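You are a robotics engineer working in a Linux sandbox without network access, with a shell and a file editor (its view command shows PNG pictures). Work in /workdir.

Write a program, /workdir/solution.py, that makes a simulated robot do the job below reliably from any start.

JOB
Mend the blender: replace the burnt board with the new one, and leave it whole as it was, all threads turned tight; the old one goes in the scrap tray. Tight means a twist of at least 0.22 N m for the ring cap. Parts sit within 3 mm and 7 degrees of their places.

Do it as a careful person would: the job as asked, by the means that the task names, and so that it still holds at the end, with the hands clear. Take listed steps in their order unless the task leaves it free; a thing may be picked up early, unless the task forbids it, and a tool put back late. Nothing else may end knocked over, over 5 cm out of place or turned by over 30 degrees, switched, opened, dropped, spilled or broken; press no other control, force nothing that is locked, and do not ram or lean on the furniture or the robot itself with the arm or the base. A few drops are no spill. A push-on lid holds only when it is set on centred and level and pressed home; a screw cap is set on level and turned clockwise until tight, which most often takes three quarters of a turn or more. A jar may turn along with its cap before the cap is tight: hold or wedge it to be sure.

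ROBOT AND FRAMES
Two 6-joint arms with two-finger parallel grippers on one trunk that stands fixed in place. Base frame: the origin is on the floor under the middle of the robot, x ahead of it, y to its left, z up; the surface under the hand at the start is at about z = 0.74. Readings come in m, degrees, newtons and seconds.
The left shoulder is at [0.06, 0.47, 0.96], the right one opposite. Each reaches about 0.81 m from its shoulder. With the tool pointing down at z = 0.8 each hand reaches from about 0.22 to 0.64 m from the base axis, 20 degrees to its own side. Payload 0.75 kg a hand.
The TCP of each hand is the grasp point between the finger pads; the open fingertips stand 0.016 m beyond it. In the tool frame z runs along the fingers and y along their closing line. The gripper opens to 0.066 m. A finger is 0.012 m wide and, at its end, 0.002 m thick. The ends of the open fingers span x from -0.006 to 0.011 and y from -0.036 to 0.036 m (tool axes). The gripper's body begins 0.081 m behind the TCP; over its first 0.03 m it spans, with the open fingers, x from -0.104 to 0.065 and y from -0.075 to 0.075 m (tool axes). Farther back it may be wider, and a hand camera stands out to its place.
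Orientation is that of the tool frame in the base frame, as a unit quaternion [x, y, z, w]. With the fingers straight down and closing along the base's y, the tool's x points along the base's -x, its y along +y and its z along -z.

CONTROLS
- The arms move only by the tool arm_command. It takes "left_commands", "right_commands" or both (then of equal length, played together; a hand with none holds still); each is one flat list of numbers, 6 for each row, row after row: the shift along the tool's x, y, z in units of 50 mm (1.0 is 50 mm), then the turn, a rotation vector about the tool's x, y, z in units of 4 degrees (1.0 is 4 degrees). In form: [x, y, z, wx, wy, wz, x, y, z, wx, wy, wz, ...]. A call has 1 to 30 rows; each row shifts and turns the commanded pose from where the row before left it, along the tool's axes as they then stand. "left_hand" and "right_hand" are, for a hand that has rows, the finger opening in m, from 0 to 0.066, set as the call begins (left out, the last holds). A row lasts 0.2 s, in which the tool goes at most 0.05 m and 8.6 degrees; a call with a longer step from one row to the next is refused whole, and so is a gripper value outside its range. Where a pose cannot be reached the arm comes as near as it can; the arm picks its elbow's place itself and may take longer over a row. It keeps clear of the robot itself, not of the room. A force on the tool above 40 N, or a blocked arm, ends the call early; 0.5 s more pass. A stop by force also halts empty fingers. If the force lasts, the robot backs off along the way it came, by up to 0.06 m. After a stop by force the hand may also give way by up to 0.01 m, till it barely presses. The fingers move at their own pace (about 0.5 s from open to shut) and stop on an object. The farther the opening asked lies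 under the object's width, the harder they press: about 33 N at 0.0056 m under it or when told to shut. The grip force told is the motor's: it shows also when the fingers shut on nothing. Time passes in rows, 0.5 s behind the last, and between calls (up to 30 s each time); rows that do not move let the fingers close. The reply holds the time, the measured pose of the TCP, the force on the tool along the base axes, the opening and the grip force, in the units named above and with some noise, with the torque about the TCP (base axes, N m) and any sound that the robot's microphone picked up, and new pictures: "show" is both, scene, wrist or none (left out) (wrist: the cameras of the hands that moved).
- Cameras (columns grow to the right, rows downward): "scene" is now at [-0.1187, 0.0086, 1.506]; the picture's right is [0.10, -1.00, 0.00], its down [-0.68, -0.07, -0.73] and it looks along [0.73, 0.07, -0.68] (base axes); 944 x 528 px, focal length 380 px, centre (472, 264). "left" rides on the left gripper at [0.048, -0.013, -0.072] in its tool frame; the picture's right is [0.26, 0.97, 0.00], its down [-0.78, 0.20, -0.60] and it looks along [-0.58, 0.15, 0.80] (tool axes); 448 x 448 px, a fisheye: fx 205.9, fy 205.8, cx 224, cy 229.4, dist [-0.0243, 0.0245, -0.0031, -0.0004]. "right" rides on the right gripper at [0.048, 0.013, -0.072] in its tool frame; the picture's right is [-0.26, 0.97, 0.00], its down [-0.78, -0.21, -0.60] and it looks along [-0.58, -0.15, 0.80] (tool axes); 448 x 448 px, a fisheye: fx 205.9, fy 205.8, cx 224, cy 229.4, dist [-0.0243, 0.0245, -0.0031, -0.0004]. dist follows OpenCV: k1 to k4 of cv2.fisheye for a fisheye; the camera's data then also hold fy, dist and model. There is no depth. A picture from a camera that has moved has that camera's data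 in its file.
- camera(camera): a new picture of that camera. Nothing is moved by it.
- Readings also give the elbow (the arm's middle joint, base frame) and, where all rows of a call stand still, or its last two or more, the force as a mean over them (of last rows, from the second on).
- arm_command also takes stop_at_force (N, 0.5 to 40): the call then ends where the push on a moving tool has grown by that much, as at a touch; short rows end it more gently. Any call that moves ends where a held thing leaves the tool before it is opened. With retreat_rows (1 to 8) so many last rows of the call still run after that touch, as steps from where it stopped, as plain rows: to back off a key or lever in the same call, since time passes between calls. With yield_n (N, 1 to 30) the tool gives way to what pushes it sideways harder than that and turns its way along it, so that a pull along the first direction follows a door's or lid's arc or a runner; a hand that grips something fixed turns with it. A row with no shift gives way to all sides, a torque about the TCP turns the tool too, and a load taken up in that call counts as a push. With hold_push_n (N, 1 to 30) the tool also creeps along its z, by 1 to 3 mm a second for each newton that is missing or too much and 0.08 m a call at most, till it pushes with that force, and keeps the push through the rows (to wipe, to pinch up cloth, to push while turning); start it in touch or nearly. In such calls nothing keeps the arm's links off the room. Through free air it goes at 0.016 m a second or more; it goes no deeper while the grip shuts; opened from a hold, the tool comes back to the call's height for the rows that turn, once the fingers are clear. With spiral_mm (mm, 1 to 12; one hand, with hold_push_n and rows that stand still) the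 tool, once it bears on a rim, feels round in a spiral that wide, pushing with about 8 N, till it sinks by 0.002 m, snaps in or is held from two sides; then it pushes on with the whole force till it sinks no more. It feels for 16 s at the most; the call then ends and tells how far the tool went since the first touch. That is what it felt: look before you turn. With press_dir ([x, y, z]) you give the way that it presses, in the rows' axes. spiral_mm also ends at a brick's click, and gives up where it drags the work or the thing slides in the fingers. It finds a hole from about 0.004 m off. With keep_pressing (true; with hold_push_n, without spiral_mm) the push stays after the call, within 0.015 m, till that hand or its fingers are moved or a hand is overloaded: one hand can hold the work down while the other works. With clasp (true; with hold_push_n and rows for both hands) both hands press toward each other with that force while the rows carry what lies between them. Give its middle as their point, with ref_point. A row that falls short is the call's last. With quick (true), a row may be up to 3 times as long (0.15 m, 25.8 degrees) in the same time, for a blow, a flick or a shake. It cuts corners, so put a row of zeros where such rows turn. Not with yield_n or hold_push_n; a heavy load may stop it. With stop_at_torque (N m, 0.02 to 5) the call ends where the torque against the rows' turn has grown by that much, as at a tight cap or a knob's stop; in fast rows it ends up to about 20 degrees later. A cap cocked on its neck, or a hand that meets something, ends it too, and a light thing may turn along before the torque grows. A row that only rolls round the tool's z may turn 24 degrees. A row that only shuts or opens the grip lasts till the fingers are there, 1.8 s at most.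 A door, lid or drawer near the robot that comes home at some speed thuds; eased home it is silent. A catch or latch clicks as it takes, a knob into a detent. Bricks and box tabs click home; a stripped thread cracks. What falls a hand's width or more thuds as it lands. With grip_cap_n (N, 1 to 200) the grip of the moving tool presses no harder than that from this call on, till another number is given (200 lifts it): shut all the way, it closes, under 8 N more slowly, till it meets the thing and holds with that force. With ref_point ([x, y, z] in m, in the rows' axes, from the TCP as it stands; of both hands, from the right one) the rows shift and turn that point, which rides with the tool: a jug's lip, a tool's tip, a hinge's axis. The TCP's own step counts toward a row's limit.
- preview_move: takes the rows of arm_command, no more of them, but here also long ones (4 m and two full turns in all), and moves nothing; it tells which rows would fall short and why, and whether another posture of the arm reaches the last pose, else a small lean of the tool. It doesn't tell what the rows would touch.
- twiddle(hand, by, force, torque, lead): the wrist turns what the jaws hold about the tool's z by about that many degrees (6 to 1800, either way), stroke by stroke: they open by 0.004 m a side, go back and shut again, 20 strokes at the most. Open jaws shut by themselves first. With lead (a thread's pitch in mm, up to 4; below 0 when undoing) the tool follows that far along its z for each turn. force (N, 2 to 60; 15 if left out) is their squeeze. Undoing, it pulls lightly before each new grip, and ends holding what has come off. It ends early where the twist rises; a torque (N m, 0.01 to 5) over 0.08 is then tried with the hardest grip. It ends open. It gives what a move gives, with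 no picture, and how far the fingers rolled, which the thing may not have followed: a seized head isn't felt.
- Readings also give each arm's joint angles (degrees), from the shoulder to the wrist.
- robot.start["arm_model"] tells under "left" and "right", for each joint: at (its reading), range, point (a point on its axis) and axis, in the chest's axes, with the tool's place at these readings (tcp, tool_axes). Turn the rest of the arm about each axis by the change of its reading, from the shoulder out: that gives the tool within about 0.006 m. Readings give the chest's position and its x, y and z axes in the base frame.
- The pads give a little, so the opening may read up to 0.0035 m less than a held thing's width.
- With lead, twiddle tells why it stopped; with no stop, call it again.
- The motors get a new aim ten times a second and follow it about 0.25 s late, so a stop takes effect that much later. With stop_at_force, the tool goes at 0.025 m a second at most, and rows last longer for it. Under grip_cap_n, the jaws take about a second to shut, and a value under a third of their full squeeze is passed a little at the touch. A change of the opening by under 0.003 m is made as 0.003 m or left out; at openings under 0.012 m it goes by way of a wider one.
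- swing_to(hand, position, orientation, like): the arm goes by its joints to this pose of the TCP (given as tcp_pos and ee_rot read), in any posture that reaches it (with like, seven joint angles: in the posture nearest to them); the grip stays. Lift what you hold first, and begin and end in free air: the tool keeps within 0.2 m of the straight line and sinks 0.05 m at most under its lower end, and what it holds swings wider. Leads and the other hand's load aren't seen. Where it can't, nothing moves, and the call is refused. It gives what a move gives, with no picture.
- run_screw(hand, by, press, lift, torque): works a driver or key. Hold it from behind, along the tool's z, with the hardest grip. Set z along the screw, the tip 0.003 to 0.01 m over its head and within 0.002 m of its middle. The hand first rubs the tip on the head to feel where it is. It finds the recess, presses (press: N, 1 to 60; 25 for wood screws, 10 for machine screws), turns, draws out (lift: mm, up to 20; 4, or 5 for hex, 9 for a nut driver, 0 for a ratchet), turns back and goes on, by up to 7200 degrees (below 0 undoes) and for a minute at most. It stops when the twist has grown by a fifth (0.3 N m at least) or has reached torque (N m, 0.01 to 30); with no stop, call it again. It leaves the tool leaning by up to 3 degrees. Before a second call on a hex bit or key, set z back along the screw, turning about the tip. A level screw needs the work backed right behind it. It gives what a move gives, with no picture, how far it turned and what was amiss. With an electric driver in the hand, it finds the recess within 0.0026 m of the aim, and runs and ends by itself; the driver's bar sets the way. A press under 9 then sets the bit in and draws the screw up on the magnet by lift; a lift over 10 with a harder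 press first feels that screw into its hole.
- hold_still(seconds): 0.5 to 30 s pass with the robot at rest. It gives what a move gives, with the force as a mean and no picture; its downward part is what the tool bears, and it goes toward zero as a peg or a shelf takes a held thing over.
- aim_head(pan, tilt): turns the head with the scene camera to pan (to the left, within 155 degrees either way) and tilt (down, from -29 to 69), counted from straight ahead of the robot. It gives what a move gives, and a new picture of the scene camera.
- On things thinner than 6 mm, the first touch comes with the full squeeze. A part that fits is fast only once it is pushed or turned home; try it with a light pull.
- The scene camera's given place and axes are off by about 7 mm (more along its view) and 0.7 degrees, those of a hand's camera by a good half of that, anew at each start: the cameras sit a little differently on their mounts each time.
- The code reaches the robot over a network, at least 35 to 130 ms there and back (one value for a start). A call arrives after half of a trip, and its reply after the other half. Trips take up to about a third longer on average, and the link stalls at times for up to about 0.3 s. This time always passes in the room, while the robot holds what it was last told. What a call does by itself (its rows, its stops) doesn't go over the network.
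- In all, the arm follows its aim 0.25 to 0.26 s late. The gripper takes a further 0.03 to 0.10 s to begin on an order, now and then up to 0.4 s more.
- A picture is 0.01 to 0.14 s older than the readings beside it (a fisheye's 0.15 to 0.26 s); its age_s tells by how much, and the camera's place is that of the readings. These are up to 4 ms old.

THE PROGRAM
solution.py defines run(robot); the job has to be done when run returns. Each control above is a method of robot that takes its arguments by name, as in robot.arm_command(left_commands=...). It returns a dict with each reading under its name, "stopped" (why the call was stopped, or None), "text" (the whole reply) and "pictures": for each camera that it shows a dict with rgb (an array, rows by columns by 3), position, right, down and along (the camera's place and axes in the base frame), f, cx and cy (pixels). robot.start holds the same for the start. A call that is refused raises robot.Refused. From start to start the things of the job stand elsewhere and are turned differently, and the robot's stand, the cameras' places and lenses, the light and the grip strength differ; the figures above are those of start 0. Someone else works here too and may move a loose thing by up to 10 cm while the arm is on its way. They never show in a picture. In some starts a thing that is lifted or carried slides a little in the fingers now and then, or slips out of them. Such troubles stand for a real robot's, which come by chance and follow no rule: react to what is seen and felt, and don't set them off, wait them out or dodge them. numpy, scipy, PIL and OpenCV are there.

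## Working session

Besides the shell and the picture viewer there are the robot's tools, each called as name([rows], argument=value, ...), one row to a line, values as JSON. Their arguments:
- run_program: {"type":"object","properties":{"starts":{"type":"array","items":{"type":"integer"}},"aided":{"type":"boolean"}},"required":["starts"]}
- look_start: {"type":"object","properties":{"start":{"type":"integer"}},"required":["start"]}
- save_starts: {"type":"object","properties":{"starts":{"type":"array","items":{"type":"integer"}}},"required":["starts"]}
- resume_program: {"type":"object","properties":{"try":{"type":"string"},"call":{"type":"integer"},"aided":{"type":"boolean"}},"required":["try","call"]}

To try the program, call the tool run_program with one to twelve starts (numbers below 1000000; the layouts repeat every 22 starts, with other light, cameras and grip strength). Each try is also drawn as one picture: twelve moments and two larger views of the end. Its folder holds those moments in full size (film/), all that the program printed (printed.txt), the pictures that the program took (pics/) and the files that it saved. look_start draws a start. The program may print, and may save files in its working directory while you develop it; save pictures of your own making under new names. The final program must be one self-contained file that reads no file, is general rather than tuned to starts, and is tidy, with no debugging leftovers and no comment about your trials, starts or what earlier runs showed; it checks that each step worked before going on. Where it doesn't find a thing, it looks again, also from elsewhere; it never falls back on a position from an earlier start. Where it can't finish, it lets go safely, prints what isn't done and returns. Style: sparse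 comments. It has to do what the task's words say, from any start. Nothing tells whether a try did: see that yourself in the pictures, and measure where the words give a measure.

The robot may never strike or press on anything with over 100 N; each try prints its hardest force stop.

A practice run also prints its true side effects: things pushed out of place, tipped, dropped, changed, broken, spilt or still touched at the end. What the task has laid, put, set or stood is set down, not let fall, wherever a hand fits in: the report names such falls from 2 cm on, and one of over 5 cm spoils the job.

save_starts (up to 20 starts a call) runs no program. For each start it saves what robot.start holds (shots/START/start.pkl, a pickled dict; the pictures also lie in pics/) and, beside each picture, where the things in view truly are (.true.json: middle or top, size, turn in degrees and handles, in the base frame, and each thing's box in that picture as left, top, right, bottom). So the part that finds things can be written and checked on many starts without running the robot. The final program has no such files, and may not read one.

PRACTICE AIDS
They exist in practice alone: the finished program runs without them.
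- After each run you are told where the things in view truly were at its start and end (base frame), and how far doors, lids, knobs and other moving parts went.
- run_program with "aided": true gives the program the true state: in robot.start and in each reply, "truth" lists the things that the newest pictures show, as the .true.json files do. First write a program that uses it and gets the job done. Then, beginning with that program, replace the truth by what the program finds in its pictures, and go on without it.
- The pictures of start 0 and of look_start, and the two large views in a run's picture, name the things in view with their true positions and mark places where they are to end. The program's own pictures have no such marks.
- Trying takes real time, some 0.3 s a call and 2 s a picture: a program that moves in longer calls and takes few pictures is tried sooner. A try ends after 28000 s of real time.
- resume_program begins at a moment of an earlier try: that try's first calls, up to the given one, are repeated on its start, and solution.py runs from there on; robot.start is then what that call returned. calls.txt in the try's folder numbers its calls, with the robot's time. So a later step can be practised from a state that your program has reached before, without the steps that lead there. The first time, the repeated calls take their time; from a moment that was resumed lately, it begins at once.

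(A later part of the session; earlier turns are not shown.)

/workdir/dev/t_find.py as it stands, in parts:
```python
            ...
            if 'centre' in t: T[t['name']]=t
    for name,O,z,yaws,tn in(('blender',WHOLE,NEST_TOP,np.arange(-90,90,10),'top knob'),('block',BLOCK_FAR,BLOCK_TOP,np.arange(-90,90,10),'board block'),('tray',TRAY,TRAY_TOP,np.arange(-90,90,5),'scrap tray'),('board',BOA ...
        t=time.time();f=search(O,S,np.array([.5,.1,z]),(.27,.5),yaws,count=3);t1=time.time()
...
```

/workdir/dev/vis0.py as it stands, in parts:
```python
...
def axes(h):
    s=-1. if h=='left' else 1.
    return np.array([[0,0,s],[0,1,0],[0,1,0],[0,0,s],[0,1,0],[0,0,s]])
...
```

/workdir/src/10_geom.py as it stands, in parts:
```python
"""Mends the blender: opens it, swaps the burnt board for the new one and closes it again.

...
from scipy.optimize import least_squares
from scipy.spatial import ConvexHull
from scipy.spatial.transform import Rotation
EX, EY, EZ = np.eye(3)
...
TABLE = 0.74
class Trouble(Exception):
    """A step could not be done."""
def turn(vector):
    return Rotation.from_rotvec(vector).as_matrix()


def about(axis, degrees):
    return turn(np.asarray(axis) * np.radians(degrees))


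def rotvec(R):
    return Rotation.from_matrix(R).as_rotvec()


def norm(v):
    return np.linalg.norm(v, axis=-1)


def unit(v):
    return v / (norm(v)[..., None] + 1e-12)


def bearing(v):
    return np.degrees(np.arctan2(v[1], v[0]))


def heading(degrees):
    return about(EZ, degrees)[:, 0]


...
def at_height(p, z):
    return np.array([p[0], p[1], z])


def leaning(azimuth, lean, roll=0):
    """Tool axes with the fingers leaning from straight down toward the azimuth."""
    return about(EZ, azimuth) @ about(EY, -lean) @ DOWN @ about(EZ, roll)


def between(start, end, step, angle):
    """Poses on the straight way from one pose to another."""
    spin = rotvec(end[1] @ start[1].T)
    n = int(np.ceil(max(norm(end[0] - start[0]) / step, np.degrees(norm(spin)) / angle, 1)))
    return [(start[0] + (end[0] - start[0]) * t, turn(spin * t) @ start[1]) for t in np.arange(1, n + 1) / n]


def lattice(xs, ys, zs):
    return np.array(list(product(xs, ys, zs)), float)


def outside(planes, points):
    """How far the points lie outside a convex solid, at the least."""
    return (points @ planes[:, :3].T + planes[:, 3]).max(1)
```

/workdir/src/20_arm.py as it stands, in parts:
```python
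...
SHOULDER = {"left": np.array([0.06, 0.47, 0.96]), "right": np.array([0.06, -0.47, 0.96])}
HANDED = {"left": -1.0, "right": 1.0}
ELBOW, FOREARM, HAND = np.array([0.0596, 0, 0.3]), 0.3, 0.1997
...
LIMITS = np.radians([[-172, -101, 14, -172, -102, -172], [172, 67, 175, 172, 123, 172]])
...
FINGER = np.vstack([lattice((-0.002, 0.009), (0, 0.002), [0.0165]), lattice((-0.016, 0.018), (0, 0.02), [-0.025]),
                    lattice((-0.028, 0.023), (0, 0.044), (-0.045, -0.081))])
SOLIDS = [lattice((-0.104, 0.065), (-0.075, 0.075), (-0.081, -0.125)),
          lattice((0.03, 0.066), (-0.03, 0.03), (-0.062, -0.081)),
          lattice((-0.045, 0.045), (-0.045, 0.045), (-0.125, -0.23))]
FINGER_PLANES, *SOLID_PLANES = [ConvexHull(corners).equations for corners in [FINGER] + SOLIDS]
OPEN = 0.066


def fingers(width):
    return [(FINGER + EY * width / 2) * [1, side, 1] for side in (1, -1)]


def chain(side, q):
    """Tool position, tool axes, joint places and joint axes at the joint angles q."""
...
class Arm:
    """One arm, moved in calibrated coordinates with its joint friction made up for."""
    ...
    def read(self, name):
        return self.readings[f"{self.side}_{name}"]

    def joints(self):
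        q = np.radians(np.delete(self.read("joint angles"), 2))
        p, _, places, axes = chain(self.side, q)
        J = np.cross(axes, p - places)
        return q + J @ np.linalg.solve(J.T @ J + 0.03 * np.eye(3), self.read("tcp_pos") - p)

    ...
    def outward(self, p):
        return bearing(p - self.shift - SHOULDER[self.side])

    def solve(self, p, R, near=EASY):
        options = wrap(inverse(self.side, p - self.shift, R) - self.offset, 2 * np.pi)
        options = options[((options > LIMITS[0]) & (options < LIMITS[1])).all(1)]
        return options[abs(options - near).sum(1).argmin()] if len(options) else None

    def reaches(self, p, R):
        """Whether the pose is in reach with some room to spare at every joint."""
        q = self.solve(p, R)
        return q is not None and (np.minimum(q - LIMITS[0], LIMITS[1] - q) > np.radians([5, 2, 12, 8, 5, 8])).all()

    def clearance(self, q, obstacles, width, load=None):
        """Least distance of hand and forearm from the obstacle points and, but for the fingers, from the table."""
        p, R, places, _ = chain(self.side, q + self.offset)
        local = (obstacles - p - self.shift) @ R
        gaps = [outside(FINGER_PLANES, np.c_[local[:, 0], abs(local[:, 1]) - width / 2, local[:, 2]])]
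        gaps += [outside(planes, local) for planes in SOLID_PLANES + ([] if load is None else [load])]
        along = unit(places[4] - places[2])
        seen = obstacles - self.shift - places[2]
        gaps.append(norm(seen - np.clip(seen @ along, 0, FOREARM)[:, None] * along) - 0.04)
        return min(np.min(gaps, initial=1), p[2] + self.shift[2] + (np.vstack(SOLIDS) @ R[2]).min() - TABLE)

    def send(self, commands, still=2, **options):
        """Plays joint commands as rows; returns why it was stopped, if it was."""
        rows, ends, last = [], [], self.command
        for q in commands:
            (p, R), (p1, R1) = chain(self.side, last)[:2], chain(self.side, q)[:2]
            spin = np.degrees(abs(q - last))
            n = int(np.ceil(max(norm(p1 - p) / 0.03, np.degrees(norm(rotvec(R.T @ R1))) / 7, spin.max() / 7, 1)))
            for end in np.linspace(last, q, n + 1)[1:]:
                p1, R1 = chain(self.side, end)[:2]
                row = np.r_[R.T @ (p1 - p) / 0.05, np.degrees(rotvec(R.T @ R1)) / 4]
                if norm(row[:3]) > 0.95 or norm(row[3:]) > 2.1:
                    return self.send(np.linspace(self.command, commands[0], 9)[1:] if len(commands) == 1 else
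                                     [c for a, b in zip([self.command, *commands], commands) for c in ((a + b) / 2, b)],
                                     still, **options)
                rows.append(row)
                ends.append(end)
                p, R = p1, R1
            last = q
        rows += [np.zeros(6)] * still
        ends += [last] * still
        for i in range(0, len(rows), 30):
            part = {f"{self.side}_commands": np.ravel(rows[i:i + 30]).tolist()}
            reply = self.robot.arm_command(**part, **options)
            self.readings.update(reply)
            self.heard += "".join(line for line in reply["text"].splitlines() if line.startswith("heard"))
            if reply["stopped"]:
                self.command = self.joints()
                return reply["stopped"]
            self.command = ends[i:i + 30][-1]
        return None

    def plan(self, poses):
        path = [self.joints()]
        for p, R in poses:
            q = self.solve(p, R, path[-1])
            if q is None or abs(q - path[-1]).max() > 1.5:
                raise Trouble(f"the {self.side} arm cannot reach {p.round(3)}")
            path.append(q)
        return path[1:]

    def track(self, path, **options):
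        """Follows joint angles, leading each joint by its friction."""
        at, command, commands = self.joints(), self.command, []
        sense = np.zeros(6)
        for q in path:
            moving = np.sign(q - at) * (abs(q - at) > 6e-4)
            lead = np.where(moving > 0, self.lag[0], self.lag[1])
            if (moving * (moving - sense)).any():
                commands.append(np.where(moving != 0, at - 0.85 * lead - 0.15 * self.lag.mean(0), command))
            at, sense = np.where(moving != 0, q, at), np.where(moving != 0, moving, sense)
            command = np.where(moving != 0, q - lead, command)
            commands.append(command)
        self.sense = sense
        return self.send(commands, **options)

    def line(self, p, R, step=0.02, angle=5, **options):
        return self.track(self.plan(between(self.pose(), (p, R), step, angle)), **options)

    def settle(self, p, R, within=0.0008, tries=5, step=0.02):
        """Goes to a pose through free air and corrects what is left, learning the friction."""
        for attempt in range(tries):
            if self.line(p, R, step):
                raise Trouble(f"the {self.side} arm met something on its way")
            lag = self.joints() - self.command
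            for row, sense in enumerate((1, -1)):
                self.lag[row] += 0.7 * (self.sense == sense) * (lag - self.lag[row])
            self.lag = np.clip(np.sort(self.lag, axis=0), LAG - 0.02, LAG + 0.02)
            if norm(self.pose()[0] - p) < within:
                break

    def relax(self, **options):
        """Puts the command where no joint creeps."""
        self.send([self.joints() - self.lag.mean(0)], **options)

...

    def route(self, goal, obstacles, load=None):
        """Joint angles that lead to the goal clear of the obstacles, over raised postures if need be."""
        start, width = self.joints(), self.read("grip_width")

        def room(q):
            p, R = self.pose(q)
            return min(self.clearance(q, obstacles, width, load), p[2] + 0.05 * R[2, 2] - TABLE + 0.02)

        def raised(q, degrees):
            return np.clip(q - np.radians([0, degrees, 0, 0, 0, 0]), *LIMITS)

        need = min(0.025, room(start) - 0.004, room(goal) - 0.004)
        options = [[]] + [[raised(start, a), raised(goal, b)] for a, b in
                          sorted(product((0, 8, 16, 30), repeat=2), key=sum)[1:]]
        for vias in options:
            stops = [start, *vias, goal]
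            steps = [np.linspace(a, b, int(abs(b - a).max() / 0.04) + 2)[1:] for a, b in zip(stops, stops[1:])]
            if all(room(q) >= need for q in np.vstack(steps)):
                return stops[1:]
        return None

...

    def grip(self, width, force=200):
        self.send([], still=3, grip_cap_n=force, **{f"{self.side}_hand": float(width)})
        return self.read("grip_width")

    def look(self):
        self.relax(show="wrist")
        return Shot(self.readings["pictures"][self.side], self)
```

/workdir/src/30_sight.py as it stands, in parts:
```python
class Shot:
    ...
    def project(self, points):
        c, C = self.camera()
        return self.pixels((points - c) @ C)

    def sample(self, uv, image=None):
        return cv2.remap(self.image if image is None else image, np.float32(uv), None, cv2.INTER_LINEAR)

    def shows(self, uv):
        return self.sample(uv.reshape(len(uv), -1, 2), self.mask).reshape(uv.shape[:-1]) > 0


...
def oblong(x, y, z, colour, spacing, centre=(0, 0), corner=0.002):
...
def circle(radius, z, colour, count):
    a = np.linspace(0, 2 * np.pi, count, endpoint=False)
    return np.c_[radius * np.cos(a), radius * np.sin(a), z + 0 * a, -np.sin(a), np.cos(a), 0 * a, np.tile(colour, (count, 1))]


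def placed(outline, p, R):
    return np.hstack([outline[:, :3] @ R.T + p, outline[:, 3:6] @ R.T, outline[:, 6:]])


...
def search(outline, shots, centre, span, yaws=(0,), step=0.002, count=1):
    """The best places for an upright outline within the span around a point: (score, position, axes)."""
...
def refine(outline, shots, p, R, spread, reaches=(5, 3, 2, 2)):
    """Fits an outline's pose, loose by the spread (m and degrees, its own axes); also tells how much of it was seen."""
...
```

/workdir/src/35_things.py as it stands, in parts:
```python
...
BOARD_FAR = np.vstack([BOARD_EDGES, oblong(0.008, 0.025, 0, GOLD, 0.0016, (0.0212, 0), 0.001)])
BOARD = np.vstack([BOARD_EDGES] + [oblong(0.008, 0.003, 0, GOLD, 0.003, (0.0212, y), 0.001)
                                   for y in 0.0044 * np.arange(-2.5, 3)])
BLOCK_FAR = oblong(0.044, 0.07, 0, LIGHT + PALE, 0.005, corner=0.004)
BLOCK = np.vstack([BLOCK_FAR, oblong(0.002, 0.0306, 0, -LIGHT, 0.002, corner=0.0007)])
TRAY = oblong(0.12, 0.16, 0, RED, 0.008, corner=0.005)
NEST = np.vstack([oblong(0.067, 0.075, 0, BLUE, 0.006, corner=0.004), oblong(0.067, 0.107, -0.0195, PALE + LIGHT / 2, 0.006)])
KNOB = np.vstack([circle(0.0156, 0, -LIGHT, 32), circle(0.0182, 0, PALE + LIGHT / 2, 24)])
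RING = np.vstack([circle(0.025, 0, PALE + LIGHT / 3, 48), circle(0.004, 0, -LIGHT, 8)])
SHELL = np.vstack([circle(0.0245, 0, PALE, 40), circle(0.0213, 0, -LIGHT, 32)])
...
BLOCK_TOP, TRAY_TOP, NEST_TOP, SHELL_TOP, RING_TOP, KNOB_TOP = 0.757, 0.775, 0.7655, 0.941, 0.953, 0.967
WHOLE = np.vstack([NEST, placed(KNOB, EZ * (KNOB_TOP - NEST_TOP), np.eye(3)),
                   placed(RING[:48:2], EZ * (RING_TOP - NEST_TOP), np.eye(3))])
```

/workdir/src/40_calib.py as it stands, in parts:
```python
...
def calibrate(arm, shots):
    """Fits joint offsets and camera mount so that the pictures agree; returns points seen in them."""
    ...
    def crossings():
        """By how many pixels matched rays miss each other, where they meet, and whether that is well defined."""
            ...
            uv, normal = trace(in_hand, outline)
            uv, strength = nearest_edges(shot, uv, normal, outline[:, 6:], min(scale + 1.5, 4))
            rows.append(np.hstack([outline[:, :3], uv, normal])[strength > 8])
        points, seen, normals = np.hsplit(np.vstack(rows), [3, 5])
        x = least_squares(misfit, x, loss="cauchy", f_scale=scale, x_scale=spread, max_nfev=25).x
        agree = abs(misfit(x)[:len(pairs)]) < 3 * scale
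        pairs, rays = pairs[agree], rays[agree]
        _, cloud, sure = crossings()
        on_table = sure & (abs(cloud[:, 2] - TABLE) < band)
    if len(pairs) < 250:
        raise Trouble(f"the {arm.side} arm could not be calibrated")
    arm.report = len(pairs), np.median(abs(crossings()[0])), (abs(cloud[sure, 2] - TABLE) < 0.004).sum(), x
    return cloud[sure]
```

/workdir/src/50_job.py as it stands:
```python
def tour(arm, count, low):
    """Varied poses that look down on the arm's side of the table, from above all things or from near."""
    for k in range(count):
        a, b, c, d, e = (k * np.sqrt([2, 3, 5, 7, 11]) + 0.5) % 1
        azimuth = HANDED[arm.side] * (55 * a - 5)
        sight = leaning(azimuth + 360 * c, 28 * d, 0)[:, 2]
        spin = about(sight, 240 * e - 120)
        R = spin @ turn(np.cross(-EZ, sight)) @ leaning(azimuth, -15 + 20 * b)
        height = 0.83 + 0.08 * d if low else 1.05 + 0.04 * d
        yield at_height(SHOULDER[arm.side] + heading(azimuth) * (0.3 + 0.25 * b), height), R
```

View /tmp/a.png

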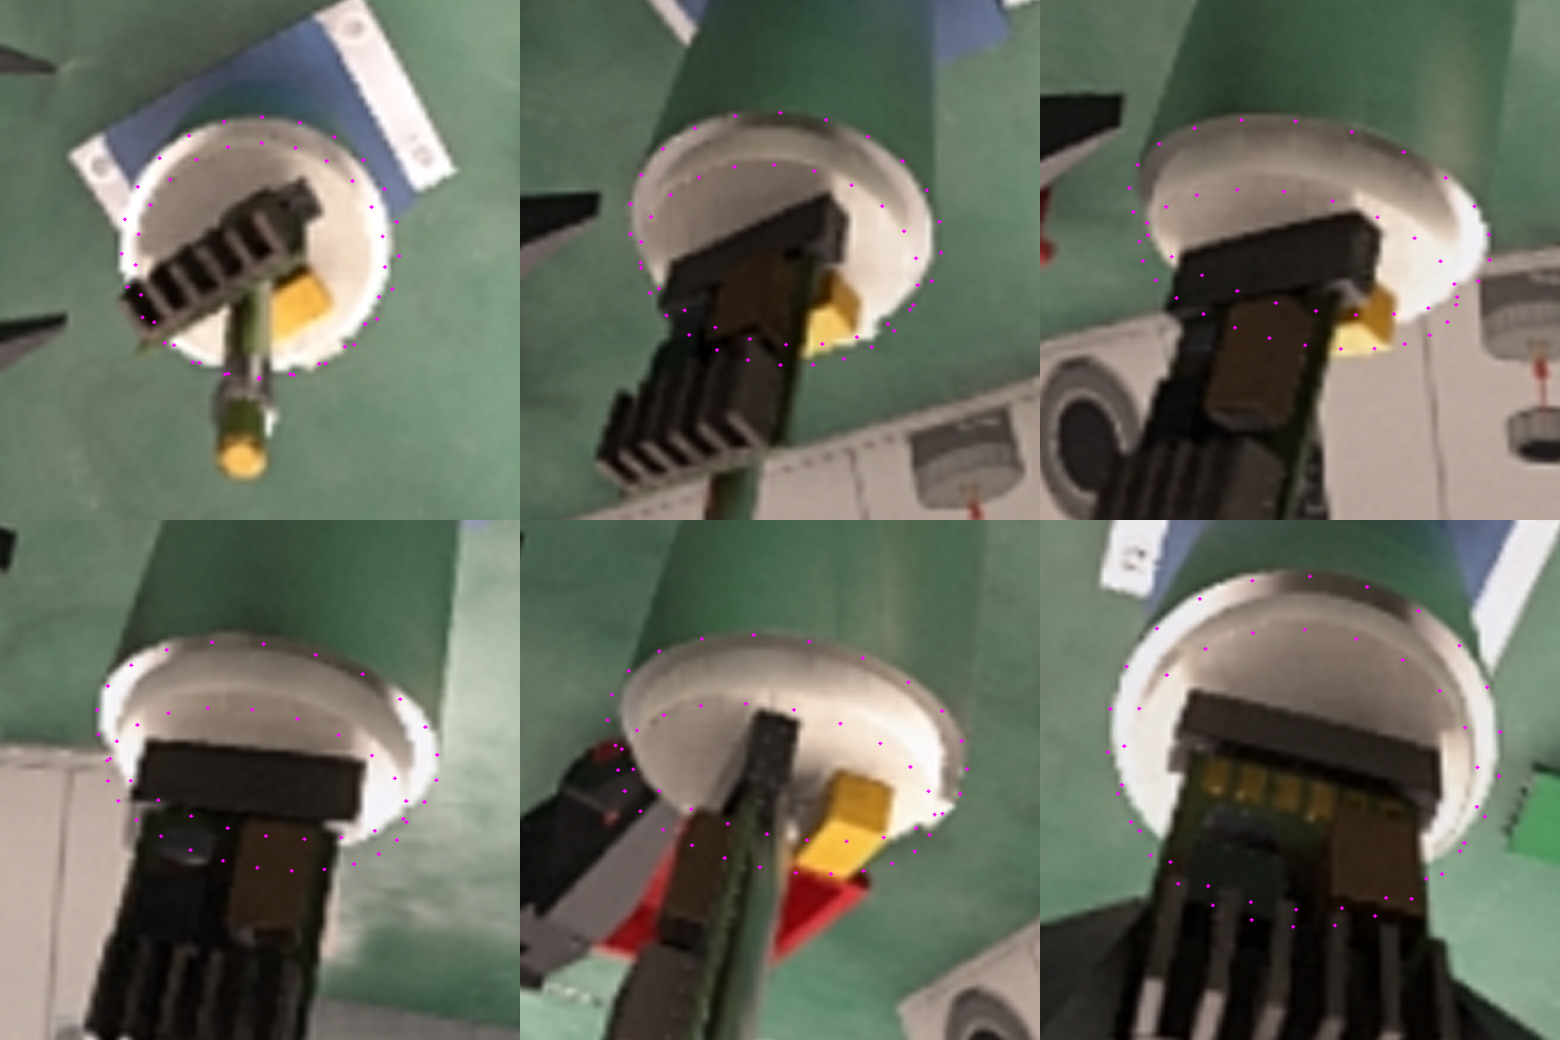

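```bash
cd /workdir; python - <<'E'
import re
s=open('src/20_arm.py').read()
a=s.index("    def clearance(");b=s.index("    def plan(")
s=s[:a]+'''    def clearance(self, q, obstacles, width, load=None):
        """Least distance of hand, load and forearm from the obstacles (points with radii), and of the hand from the table."""
        p, R, places, _ = chain(self.side, q + self.offset)
        local = (obstacles[:, :3] - p - self.shift) @ R
        gaps = [outside(FINGER_PLANES, np.c_[local[:, 0], abs(local[:, 1]) - width / 2, local[:, 2]])]
        gaps += [outside(planes, local) for planes in SOLID_PLANES + ([] if load is None else [load.equations])]
        along, seen = unit(places[4] - places[2]), obstacles[:, :3] - self.shift - places[2]
        gaps.append(norm(seen - np.clip(seen @ along, 0, FOREARM)[:, None] * along) - 0.04)
        above = p[2] + self.shift[2] + (np.vstack(SOLIDS) @ R[2]).min() - TABLE - 0.008
        return np.min(gaps - obstacles[:, 3], initial=above)

    def bulk(self):
        """Points with radii that cover the hand and forearm."""
        p, R, places, _ = chain(self.side, self.joints() + self.offset)
        hand = np.vstack([lattice((-0.08, -0.02, 0.04), (-0.05, 0, 0.05), [-0.1]), lattice([0], (-0.04, 0.04), (-0.05, -0.01))])
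        points = np.vstack([hand @ R.T + p, np.linspace(p - 0.14 * R[:, 2], places[4], 3), np.linspace(*places[[4, 2]], 7)])
        return np.c_[points + self.shift, np.full(len(points), 0.04)]

    def rows(self, a, b):
        """The rows from one joint command to another, each with the command at its end."""
        (p, R), (p1, R1) = chain(self.side, a)[:2], chain(self.side, b)[:2]
        row = np.r_[R.T @ (p1 - p) / 0.05, np.degrees(rotvec(R.T @ R1)) / 4]
        if norm(row[:3]) < 0.8 and norm(row[3:]) < 2.1 and abs(b - a).max() < 0.15:
            return [(row, b)]
        return self.rows(a, (a + b) / 2) + self.rows((a + b) / 2, b)

    def send(self, commands, still=2, **options):
        """Plays joint commands as rows of tool motion."""
        stops = [self.command, *commands]
        stops += stops[-1:] * still
        rows = [row for a, b in zip(stops, stops[1:]) for row in self.rows(a, b)]
        for i in range(0, len(rows), 30):
            part, ends = zip(*rows[i:i + 30])
            reply = self.robot.arm_command(**{f"{self.side}_commands": np.ravel(part).tolist()}, **options)
            self.readings.update(reply)
            self.heard += "".join(line for line in reply["text"].splitlines() if line.startswith("heard"))
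            self.command = self.joints() if reply["stopped"] else ends[-1]
            if reply["stopped"]:
                raise Trouble(f"the {self.side} arm stopped: {reply['stopped']}")

'''+s[b:]
s=s.replace("        return self.send(commands, **options)\n","        self.send(commands, **options)\n")
a=s.index("    def line(");b=s.index("            lag = self.joints() - self.command")
s=s[:a]+'''    def line(self, p, R, step=0.02, **options):
        """Goes straight to a pose; returns by how much the tool stays off it."""
        self.track(self.plan(between(self.pose(), (p, R), step, 5)), **options)
        return self.pose()[0] - p

    def settle(self, p, R, within=0.0008, tries=5, step=0.02):
        """Goes to a pose through free air and corrects what is left, learning the friction."""
        for _ in range(tries):
            error = self.line(p, R, step)
'''+s[b:]
s=s.replace("if norm(self.pose()[0] - p) < within:","if norm(error) < within:")
a=s.index("    def route(");b=s.index("    def grip(")
s=s[:a]+'''    def route(self, goal, obstacles, load):
        """Joint angles that lead to the goal clear of the obstacles, over raised postures if need be."""
        start, width = self.joints(), self.read("grip_width")
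        tips = np.vstack(fingers(width) + ([] if load is None else [load.points]))

        def room(q):
            p, R = self.pose(q)
            return min(self.clearance(q, obstacles, width, load), p[2] + (tips @ R[2]).min() - TABLE)

        def clear(q):
            return room(q) >= min(0.025, *[gap - 0.003 + 0.2 * norm(self.pose(q)[0] - p) for gap, p in ends])

        ends = [(room(q), self.pose(q)[0]) for q in (start, goal)]
        for raises in sorted(product((0, 6, 12, 20, 32), repeat=2), key=sum):
            stops = [np.clip(q - np.radians([0, by, 0, 0, 0, 0]), *LIMITS) for q, by in zip((start, goal), raises)]
            if start[4] * goal[4] < 0:
                # The wrist passes its stretched posture by the pitch joint alone.
                passing = stops[int(abs(goal[4]) < abs(start[4]))]
                stops[1:1] = [np.r_[passing[:4], 0.2 * np.sign(q[4]), passing[5]] for q in (start, goal)]
            stops = [start, *stops, goal]
            steps = [np.linspace(a, b, int(abs(b - a).max() / 0.04) + 2)[1:] for a, b in zip(stops, stops[1:])]
            if all(map(clear, np.vstack(steps))):
                return stops[1:]
        raise Trouble(f"the {self.side} arm finds no way to {ends[1][1].round(3)}")

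    def travel(self, p, R, obstacles, load=None):
        goal = self.solve(p, R)
        if goal is None:
            raise Trouble(f"the {self.side} arm cannot reach {p.round(3)}")
        self.send([q - self.lag.mean(0) for q in self.route(goal, obstacles, load)])
        if abs(self.joints() - goal).max() > 0.2:
            self.swing(goal - self.lag.mean(0))

'''+s[b:]
s=s.replace("OPEN = 0.066\n","PAD, OPEN = np.array([0.0036, 0, 0.0115]), 0.066\n")
open('src/20_arm.py','w').write(s)

s=open('src/40_calib.py').read()
s=s.replace('''        on_table = sure & (abs(cloud[:, 2] - TABLE) < band)
''','''        on_table = np.flatnonzero(sure & (abs(cloud[:, 2] - TABLE) < band))
        on_table = on_table[np.unique((cloud[on_table, :2] / 0.025).round(), axis=0, return_index=True)[1]]
''')
s=s.replace("    arm.report = len(pairs), np.median(abs(crossings()[0])), (abs(cloud[sure, 2] - TABLE) < 0.004).sum(), x\n","")
open('src/40_calib.py','w').write(s)

s=open('src/35_things.py').read()
s=s.replace("TRAY = oblong(0.12, 0.16,","TRAY = oblong(0.124, 0.165,")
s=s.rstrip()+'''
SPIGOT_TOP, SLOT_TOP = 0.872, 0.884
SPIGOT = np.vstack([circle(0.028, -0.006, PALE + LIGHT / 2, 40), oblong(0.006, 0.036, 0.006, -LIGHT, 0.003, (-0.0068, 0), 0.001)])
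BURNT = oblong(0.052, 0.03, -0.002, PALE - LIGHT, 0.004)
UPRIGHT = np.array([-EZ, EY, EX]).T


def box(x, y, z):
    return lattice(*[np.linspace(a, b, int((b - a) / 0.009) + 2) for a, b in ((-x / 2, x / 2), (-y / 2, y / 2), z)])


def drum(radius, z):
    return np.vstack([circle(radius, h, LIGHT, 14)[:, :3] for h in np.linspace(*z, int((z[1] - z[0]) / 0.012) + 2)])


def hand(p, R, grasp):
    """The tool pose for a thing's pose and a grasp: the pads' middle and the tool's axes, in the thing's axes."""
    return p + R @ (grasp[0] - grasp[1] @ PAD), R @ grasp[1]


class Thing:
    """A thing's outlines from near and far, its bulk, its height when it lies on the table, and where it is."""

    def __init__(self, name, outline, rough, solid, rest, period=0):
        self.name, self.outline, self.rough, self.solid, self.rest = name, outline, rough, solid, rest
        self.yaws = np.arange(-period / 2, period / 2, 6) if period else [0]
        self.p, self.R, self.arm, self.grasp, self.width = None, np.eye(3), None, None, 0

    def points(self):
        return np.c_[self.solid @ self.R.T + self.p, np.full(len(self.solid), 0.003)]

    def follow(self):
        """Takes the pose from the hand that holds it."""
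        p, R = self.arm.pose()
        self.R = R @ self.grasp[1].T
        self.p = p + R @ PAD - self.R @ self.grasp[0]

    def attach(self, arm):
        p, R = arm.pose()
        self.arm, self.grasp = arm, ((p + R @ PAD - self.p) @ self.R, self.R.T @ R)

    def load(self):
        return ConvexHull((self.solid - self.grasp[0]) @ self.grasp[1] + PAD)
'''
open('src/35_things.py','w').write(s)
E
cat > src/50_bench.py <<'E'
def tour(arm, count=14):
    """Varied poses that look down on the arm's side of the table from above all things."""
    for k in range(count):
        a, b, c, d, e = (k * np.sqrt([2, 3, 5, 7, 11]) + 0.5) % 1
        azimuth = HANDED[arm.side] * (55 * a - 5)
        sight = leaning(azimuth + 360 * c, 28 * d)[:, 2]
        R = about(sight, 240 * e - 120) @ turn(np.cross(-EZ, sight)) @ leaning(azimuth, 20 * b - 15)
        yield at_height(SHOULDER[arm.side] + heading(azimuth) * (0.3 + 0.25 * b), 1.05 + 0.04 * d), R


def raised(pose, height):
    return pose[0] + EZ * height, pose[1]


CELL = 0.01
CELLS = np.stack(np.meshgrid(np.arange(0.1, 0.8, CELL), np.arange(-0.5, 0.8, CELL), [TABLE], indexing="ij"), -1)[:, :, 0]
CEILING = lattice(np.arange(0.25, 0.9, 0.03), np.arange(-0.6, 0.7, 0.03), [0.98], [0])


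def bare_table(shots, near):
    """The cells that most pictures show in the colour that the table has around the given place."""
    uv = [shot.project(CELLS) for shot in shots]
    shown = np.array([shot.shows(u) for shot, u in zip(shots, uv)])
    hue = np.diff(np.log([shot.sample(u, cv2.blur(shot.image, (3, 3))) + 5 for shot, u in zip(shots, uv)]), axis=-1)
    usual = np.median(hue[shown & (norm((CELLS - near)[..., :2]) < 0.25)], axis=0)
    return (shown & (norm(hue - usual) < 0.22)).sum(0) >= np.maximum(3, 0.4 * shown.sum(0))


class Bench:
    """The two arms and what is known of the things; looking, picking up and putting down."""

    def __init__(self, robot):
        readings = dict(robot.start)
        self.left, self.right = self.arms = [Arm(robot, readings, side) for side in ("left", "right")]
        board = box(0.052, 0.03, (-0.01, 0))
        self.nest = Thing("blender", WHOLE, WHOLE, box(0.067, 0.107, (-0.02, 0)), NEST_TOP, 180)
        self.body = Thing("body", SPIGOT, SPIGOT, np.vstack([drum(0.028, (-0.1, 0)), box(0.006, 0.036, (0, 0.012)) - EX * 0.007,
                                                             box(0.005, 0.005, (0, 0.091))]), SPIGOT_TOP, 360)
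        self.knob = Thing("knob", KNOB, KNOB, drum(0.019, (-0.013, 0)), TABLE + 0.013)
        self.ring = Thing("ring cap", RING, RING, drum(0.0255, (-0.012, 0)), TABLE + 0.012)
        self.shell = Thing("shell", SHELL, SHELL, drum(0.027, (-0.075, 0)), TABLE + 0.075)
        self.board = Thing("new board", BOARD, BOARD_FAR, board, TABLE + 0.008, 360)
        self.burnt = Thing("burnt board", BURNT, BURNT, board, TABLE, 180)
        self.block = Thing("board block", BLOCK, BLOCK_FAR, box(0.044, 0.07, (-0.008, 0)), BLOCK_TOP, 180)
        self.tray = Thing("scrap tray", TRAY, TRAY, TRAY[:, :3] * 0.97, TRAY_TOP, 180)
        self.things = [self.nest, self.body, self.knob, self.ring, self.shell, self.board, self.burnt, self.block, self.tray]
        self.cloud, self.room, self.overview = CEILING, np.zeros(CELLS.shape[:2]), {}

    def home(self, arm):
        azimuth = -HANDED[arm.side] * 15
        return at_height(SHOULDER[arm.side] + heading(azimuth) * 0.28, 1.08), leaning(azimuth, 0)

    def obstacles(self, arm, *ignored):
        return np.vstack([self.cloud] + [other.bulk() for other in self.arms if other is not arm] +
                         [t.points() for t in self.things if t.p is not None and not t.arm and t not in ignored])

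    def travel(self, arm, pose):
        load = next((t.load() for t in self.things if t.arm is arm), None)
        arm.travel(*pose, self.obstacles(arm), load)

    def retire(self, arm):
        self.travel(arm, self.home(arm))

    def fits(self, arm, poses, width, obstacles, margin=0.0):
        return all(arm.reaches(*pose) for pose in poses) and all(
            arm.clearance(arm.solve(*pose), obstacles, width) > margin for pose in poses)

    def look_around(self, arm):
        shots, obstacles = [], np.vstack([self.obstacles(arm), CEILING])
        for k, pose in enumerate(tour(arm)):
            if self.fits(arm, [pose], OPEN, obstacles, 0.025):
                self.travel(arm, pose)
                arm.grip((OPEN, 0.03)[k % 2])
                shots.append(arm.look())
        self.retire(arm)
        self.overview[arm.side] = shots
        return shots

    def candidates(self, thing, arms, count=3):
        """The likeliest places of a thing on the table, each with the arm that saw it there."""
        found = [(*place, arm) for arm in arms for place in search(
            thing.rough, self.overview[arm.side], np.array([0.47, 0.12, thing.rest]), (0.3, 0.56), thing.yaws[::2], count=count)]
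        return sorted(found, key=lambda place: -place[0])

    def survey(self):
        """Calibrates both arms, puts them in one frame, and finds the things and the free table."""
        clouds, bare = [], False
        for arm in self.arms:
            arm.swing(arm.solve(*self.home(arm)))
        for arm in self.arms:
            cloud = calibrate(arm, self.look_around(arm))
            _, p, R, _ = self.candidates(self.nest, [arm], 1)[0]
            support, p, R = refine(WHOLE, self.overview[arm.side], p, R, [0.005, 0.005, 0.005, 0.3, 0.3, 8])
            if support < 0.3:
                raise Trouble("the blender is not to be seen")
            if arm is self.left:
                self.nest.p, self.nest.R = at_height(p, NEST_TOP), about(EZ, bearing(R[:, 0]))
            arm.shift += self.nest.p - p
            clouds.append(cloud + self.nest.p - p)
            bare = bare | bare_table(self.overview[arm.side], self.nest.p)
        self.room = cv2.distanceTransform(np.pad(np.uint8(bare), 1), cv2.DIST_L2, 5)[1:-1, 1:-1] * CELL
        for part, top in ((self.body, SPIGOT_TOP), (self.shell, SHELL_TOP), (self.ring, RING_TOP), (self.knob, KNOB_TOP)):
            part.p, part.R = at_height(self.nest.p, top), self.nest.R
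        for thing, arm in ((self.block, self.left), (self.tray, self.right)):
            _, thing.p, thing.R, _ = self.candidates(thing, [arm], 1)[0]
        cloud = np.vstack(clouds)
        cloud = cloud[(cloud[:, 2] > TABLE + 0.025) & (cloud[:, 0] > 0.25)]
        known = np.vstack([thing.points()[:, :3] for thing in self.things if thing.p is not None])
        cloud = cloud[(KDTree(known).query(cloud)[0] > 0.03) & (KDTree(cloud).query(cloud, 5)[0][:, -1] < 0.025)]
        self.cloud = np.c_[cloud, np.full(len(cloud), 0.015)]

    def vantages(self, arm, thing):
        """Two poses from which the hand camera looks steeply down on a thing from near, and from different sides."""
        obstacles, azimuth, options = self.obstacles(arm), arm.outward(thing.p), []
        screens = obstacles[norm(obstacles[:, :3] - thing.p) > 0.04]
        for back, lean, swing, roll in product((0.07, 0.11, 0.16, 0.24), (0, 15, 30, 45), (0, 45, -45), (0, 60, -60, 130, -130)):
            R = leaning(azimuth + swing, lean, roll)
            p = thing.p - R @ [0.005, 0, back]
            sight = p + R @ arm.eye[0] - thing.p
            cost = np.degrees(np.arccos(unit(sight)[2])) + 200 * back + 0.03 * abs(roll - swing) + 0.1 * lean
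            options.append((cost, (p, R), sight))
        chosen = []
        for _, pose, sight in sorted(options, key=lambda option: option[0]):
            if all(unit(sight) @ unit(other) < 0.92 for _, other in chosen) and self.fits(arm, [pose], OPEN, obstacles, 0.015):
                seen = screens[:, :3] - thing.p
                if norm(seen - np.clip(seen @ sight / (sight @ sight), 0, 1)[:, None] * sight).min() > 0.015:
                    chosen.append((pose, sight))
                    if len(chosen) == 2:
                        return [pose for pose, _ in chosen]
        return []

    def inspect(self, arm, thing, span=0.02):
        """Measures a thing's pose from near; tells whether it is there."""
        shots = []
        for pose in self.vantages(arm, thing):
            self.travel(arm, pose)
            if not shots:
                arm.grip(OPEN)
            shots.append(arm.look())
        if not shots:
            return False
        _, p, R = search(thing.rough, shots, thing.p, span, thing.yaws, 0.001)[0]
        tilt = 6 if thing is self.board else 0.5
        R = R if len(thing.yaws) > 1 else thing.R
        support, p, R = refine(thing.outline, shots, p, R, [0.003, 0.003, 0.004, tilt, tilt, 5 * (len(thing.yaws) > 1)], (8, 5, 3, 2, 2))
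        if support > 0.5:
            thing.p, thing.R = p, R
        return support > 0.5

    def nearer(self, thing):
        return sorted(self.arms, key=lambda arm: norm(thing.p - SHOULDER[arm.side]) - 0.05 * (arm is self.left))

    def find(self, thing, arm=None):
        """Finds a thing that lies on the table: where it was, else by looking around anew."""
        def there():
            viewer = arm or self.nearer(thing)[0]
            for other in self.arms:
                if other is not viewer:
                    self.retire(other)
            return self.inspect(viewer, thing)

        if thing.p is not None and there():
            return
        for attempt in range(thing.p is not None, 3):
            for viewer in self.arms * (attempt > 0):
                self.retire(viewer)
            for viewer in self.arms * (attempt > 0):
                self.look_around(viewer)
            for _, thing.p, thing.R, _ in self.candidates(thing, self.arms)[:4]:
                if there():
                    return
        thing.p = None
        raise Trouble(f"the {thing.name} is not to be found")

    def glance(self, shot, thing, spread):
        """Corrects a thing's pose by one picture."""
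        support, p, R = refine(thing.outline, [shot], thing.p, thing.R, spread, (8, 5, 3, 2, 2))
        if support < 0.45:
            raise Trouble(f"the {thing.name} is not where it was")
        thing.p, thing.R = p, R

    def check_hold(self, thing, shot=None):
        """Makes sure that a thing is still in the fingers, and measures how it sits there."""
        arm = thing.arm
        shot = shot or arm.look()
        if arm.read("grip_width") < thing.width - 0.004:
            thing.follow()
            thing.arm = None
            raise Trouble(f"the {thing.name} has left the fingers")
        (point, axes), (p, R) = thing.grasp, arm.pose()
        outline, fits = placed(thing.outline, -point @ axes, axes.T), []
        for x, z, pitch in product((0, 0.004, -0.004), (0, 0.005), (0, 12, -12)):
            fits.append(refine(outline, [shot], p + R @ (PAD + [x, 0, z]), R @ about(EY, pitch), [0.002, 0.001, 0.001, 0.5, 3, 0.5]))
            if fits[0][0] > 0.7:
                break
        support, p, R = max(fits, key=lambda fit: fit[0])
        if support > 0.4:
            thing.R = R @ axes.T
            thing.p = p - thing.R @ point
            thing.attach(arm)

    def take(self, arm, thing, grasp, width, rise=0.035):
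        """Comes down on a thing from above, aiming by the hand camera, and grips it."""
        self.travel(arm, raised(hand(thing.p, thing.R, grasp), rise))
        arm.grip(min(width + 0.018, OPEN))
        arm.settle(*raised(hand(thing.p, thing.R, grasp), rise), 0.002)
        self.glance(arm.look(), thing, [0.002, 0.002, 0.0007, 0.5, 0.5, 2 * (len(thing.yaws) > 1)])
        self.close_on(arm, thing, grasp, width, rise)

    def close_on(self, arm, thing, grasp, width, rise):
        pose = hand(thing.p, thing.R, grasp)
        arm.settle(*raised(pose, rise - 0.008), 0.0015)
        for height in (0.008, 0.003):
            if arm.line(*raised(pose, height), 0.006)[2] > 0.004:
                raise Trouble(f"the fingers do not get down beside the {thing.name}")
        arm.settle(*pose, tries=3)
        arm.relax()
        thing.width = arm.grip(0)
        if abs(thing.width - width + 0.001) > 0.004:
            raise Trouble(f"the fingers have not got the {thing.name}")
        arm.relax()
        thing.attach(arm)

    def lift(self, thing, height, step=0.008):
        return thing.arm.line(*raised(thing.arm.pose(), height), step)[2]

    def let_go(self, thing, rise=0.035):
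        arm = thing.arm
        arm.relax()
        thing.follow()
        thing.arm = None
        arm.grip(min(thing.width + 0.016, OPEN))
        arm.line(*raised(arm.pose(), rise), 0.008)

    def resting(self, thing, p, R, grasp, floor=TABLE):
        """The tool pose that sets a thing down, as low as the fingertips allow."""
        p, R = hand(p, R, grasp)
        return raised((p, R), max(0, floor + 0.001 - p[2] - (FINGER @ R[2]).min()))

    def put(self, thing, p, R, floor=TABLE):
        arm = thing.arm
        self.travel(arm, raised(self.resting(thing, p, R, thing.grasp, floor), 0.04))
        self.check_hold(thing)
        pose = self.resting(thing, p, R, thing.grasp, floor)
        arm.settle(*raised(pose, 0.008), 0.0015)
        arm.line(*raised(pose, -0.0015), 0.003)
        self.let_go(thing)
        thing.p, thing.R = at_height(thing.p, p[2]), R

    def spots(self, near, room, ignored=None):
        """Free places on the table, the nearest first."""
        cells = CELLS[::3, ::3][self.room[::3, ::3] > 0.055]
        taken = np.vstack([t.points()[:, :2] for t in self.things if t.p is not None and not t.arm and t is not ignored])
        cells = cells[KDTree(taken).query(cells[:, :2])[0] > room]
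        return cells[norm((cells - near)[:, :2]).argsort()]
E
sed -i 's/from scipy.spatial import ConvexHull/from scipy.spatial import ConvexHull, KDTree/' src/10_geom.py; rm src/50_job.py
```

```text
(no output)
```

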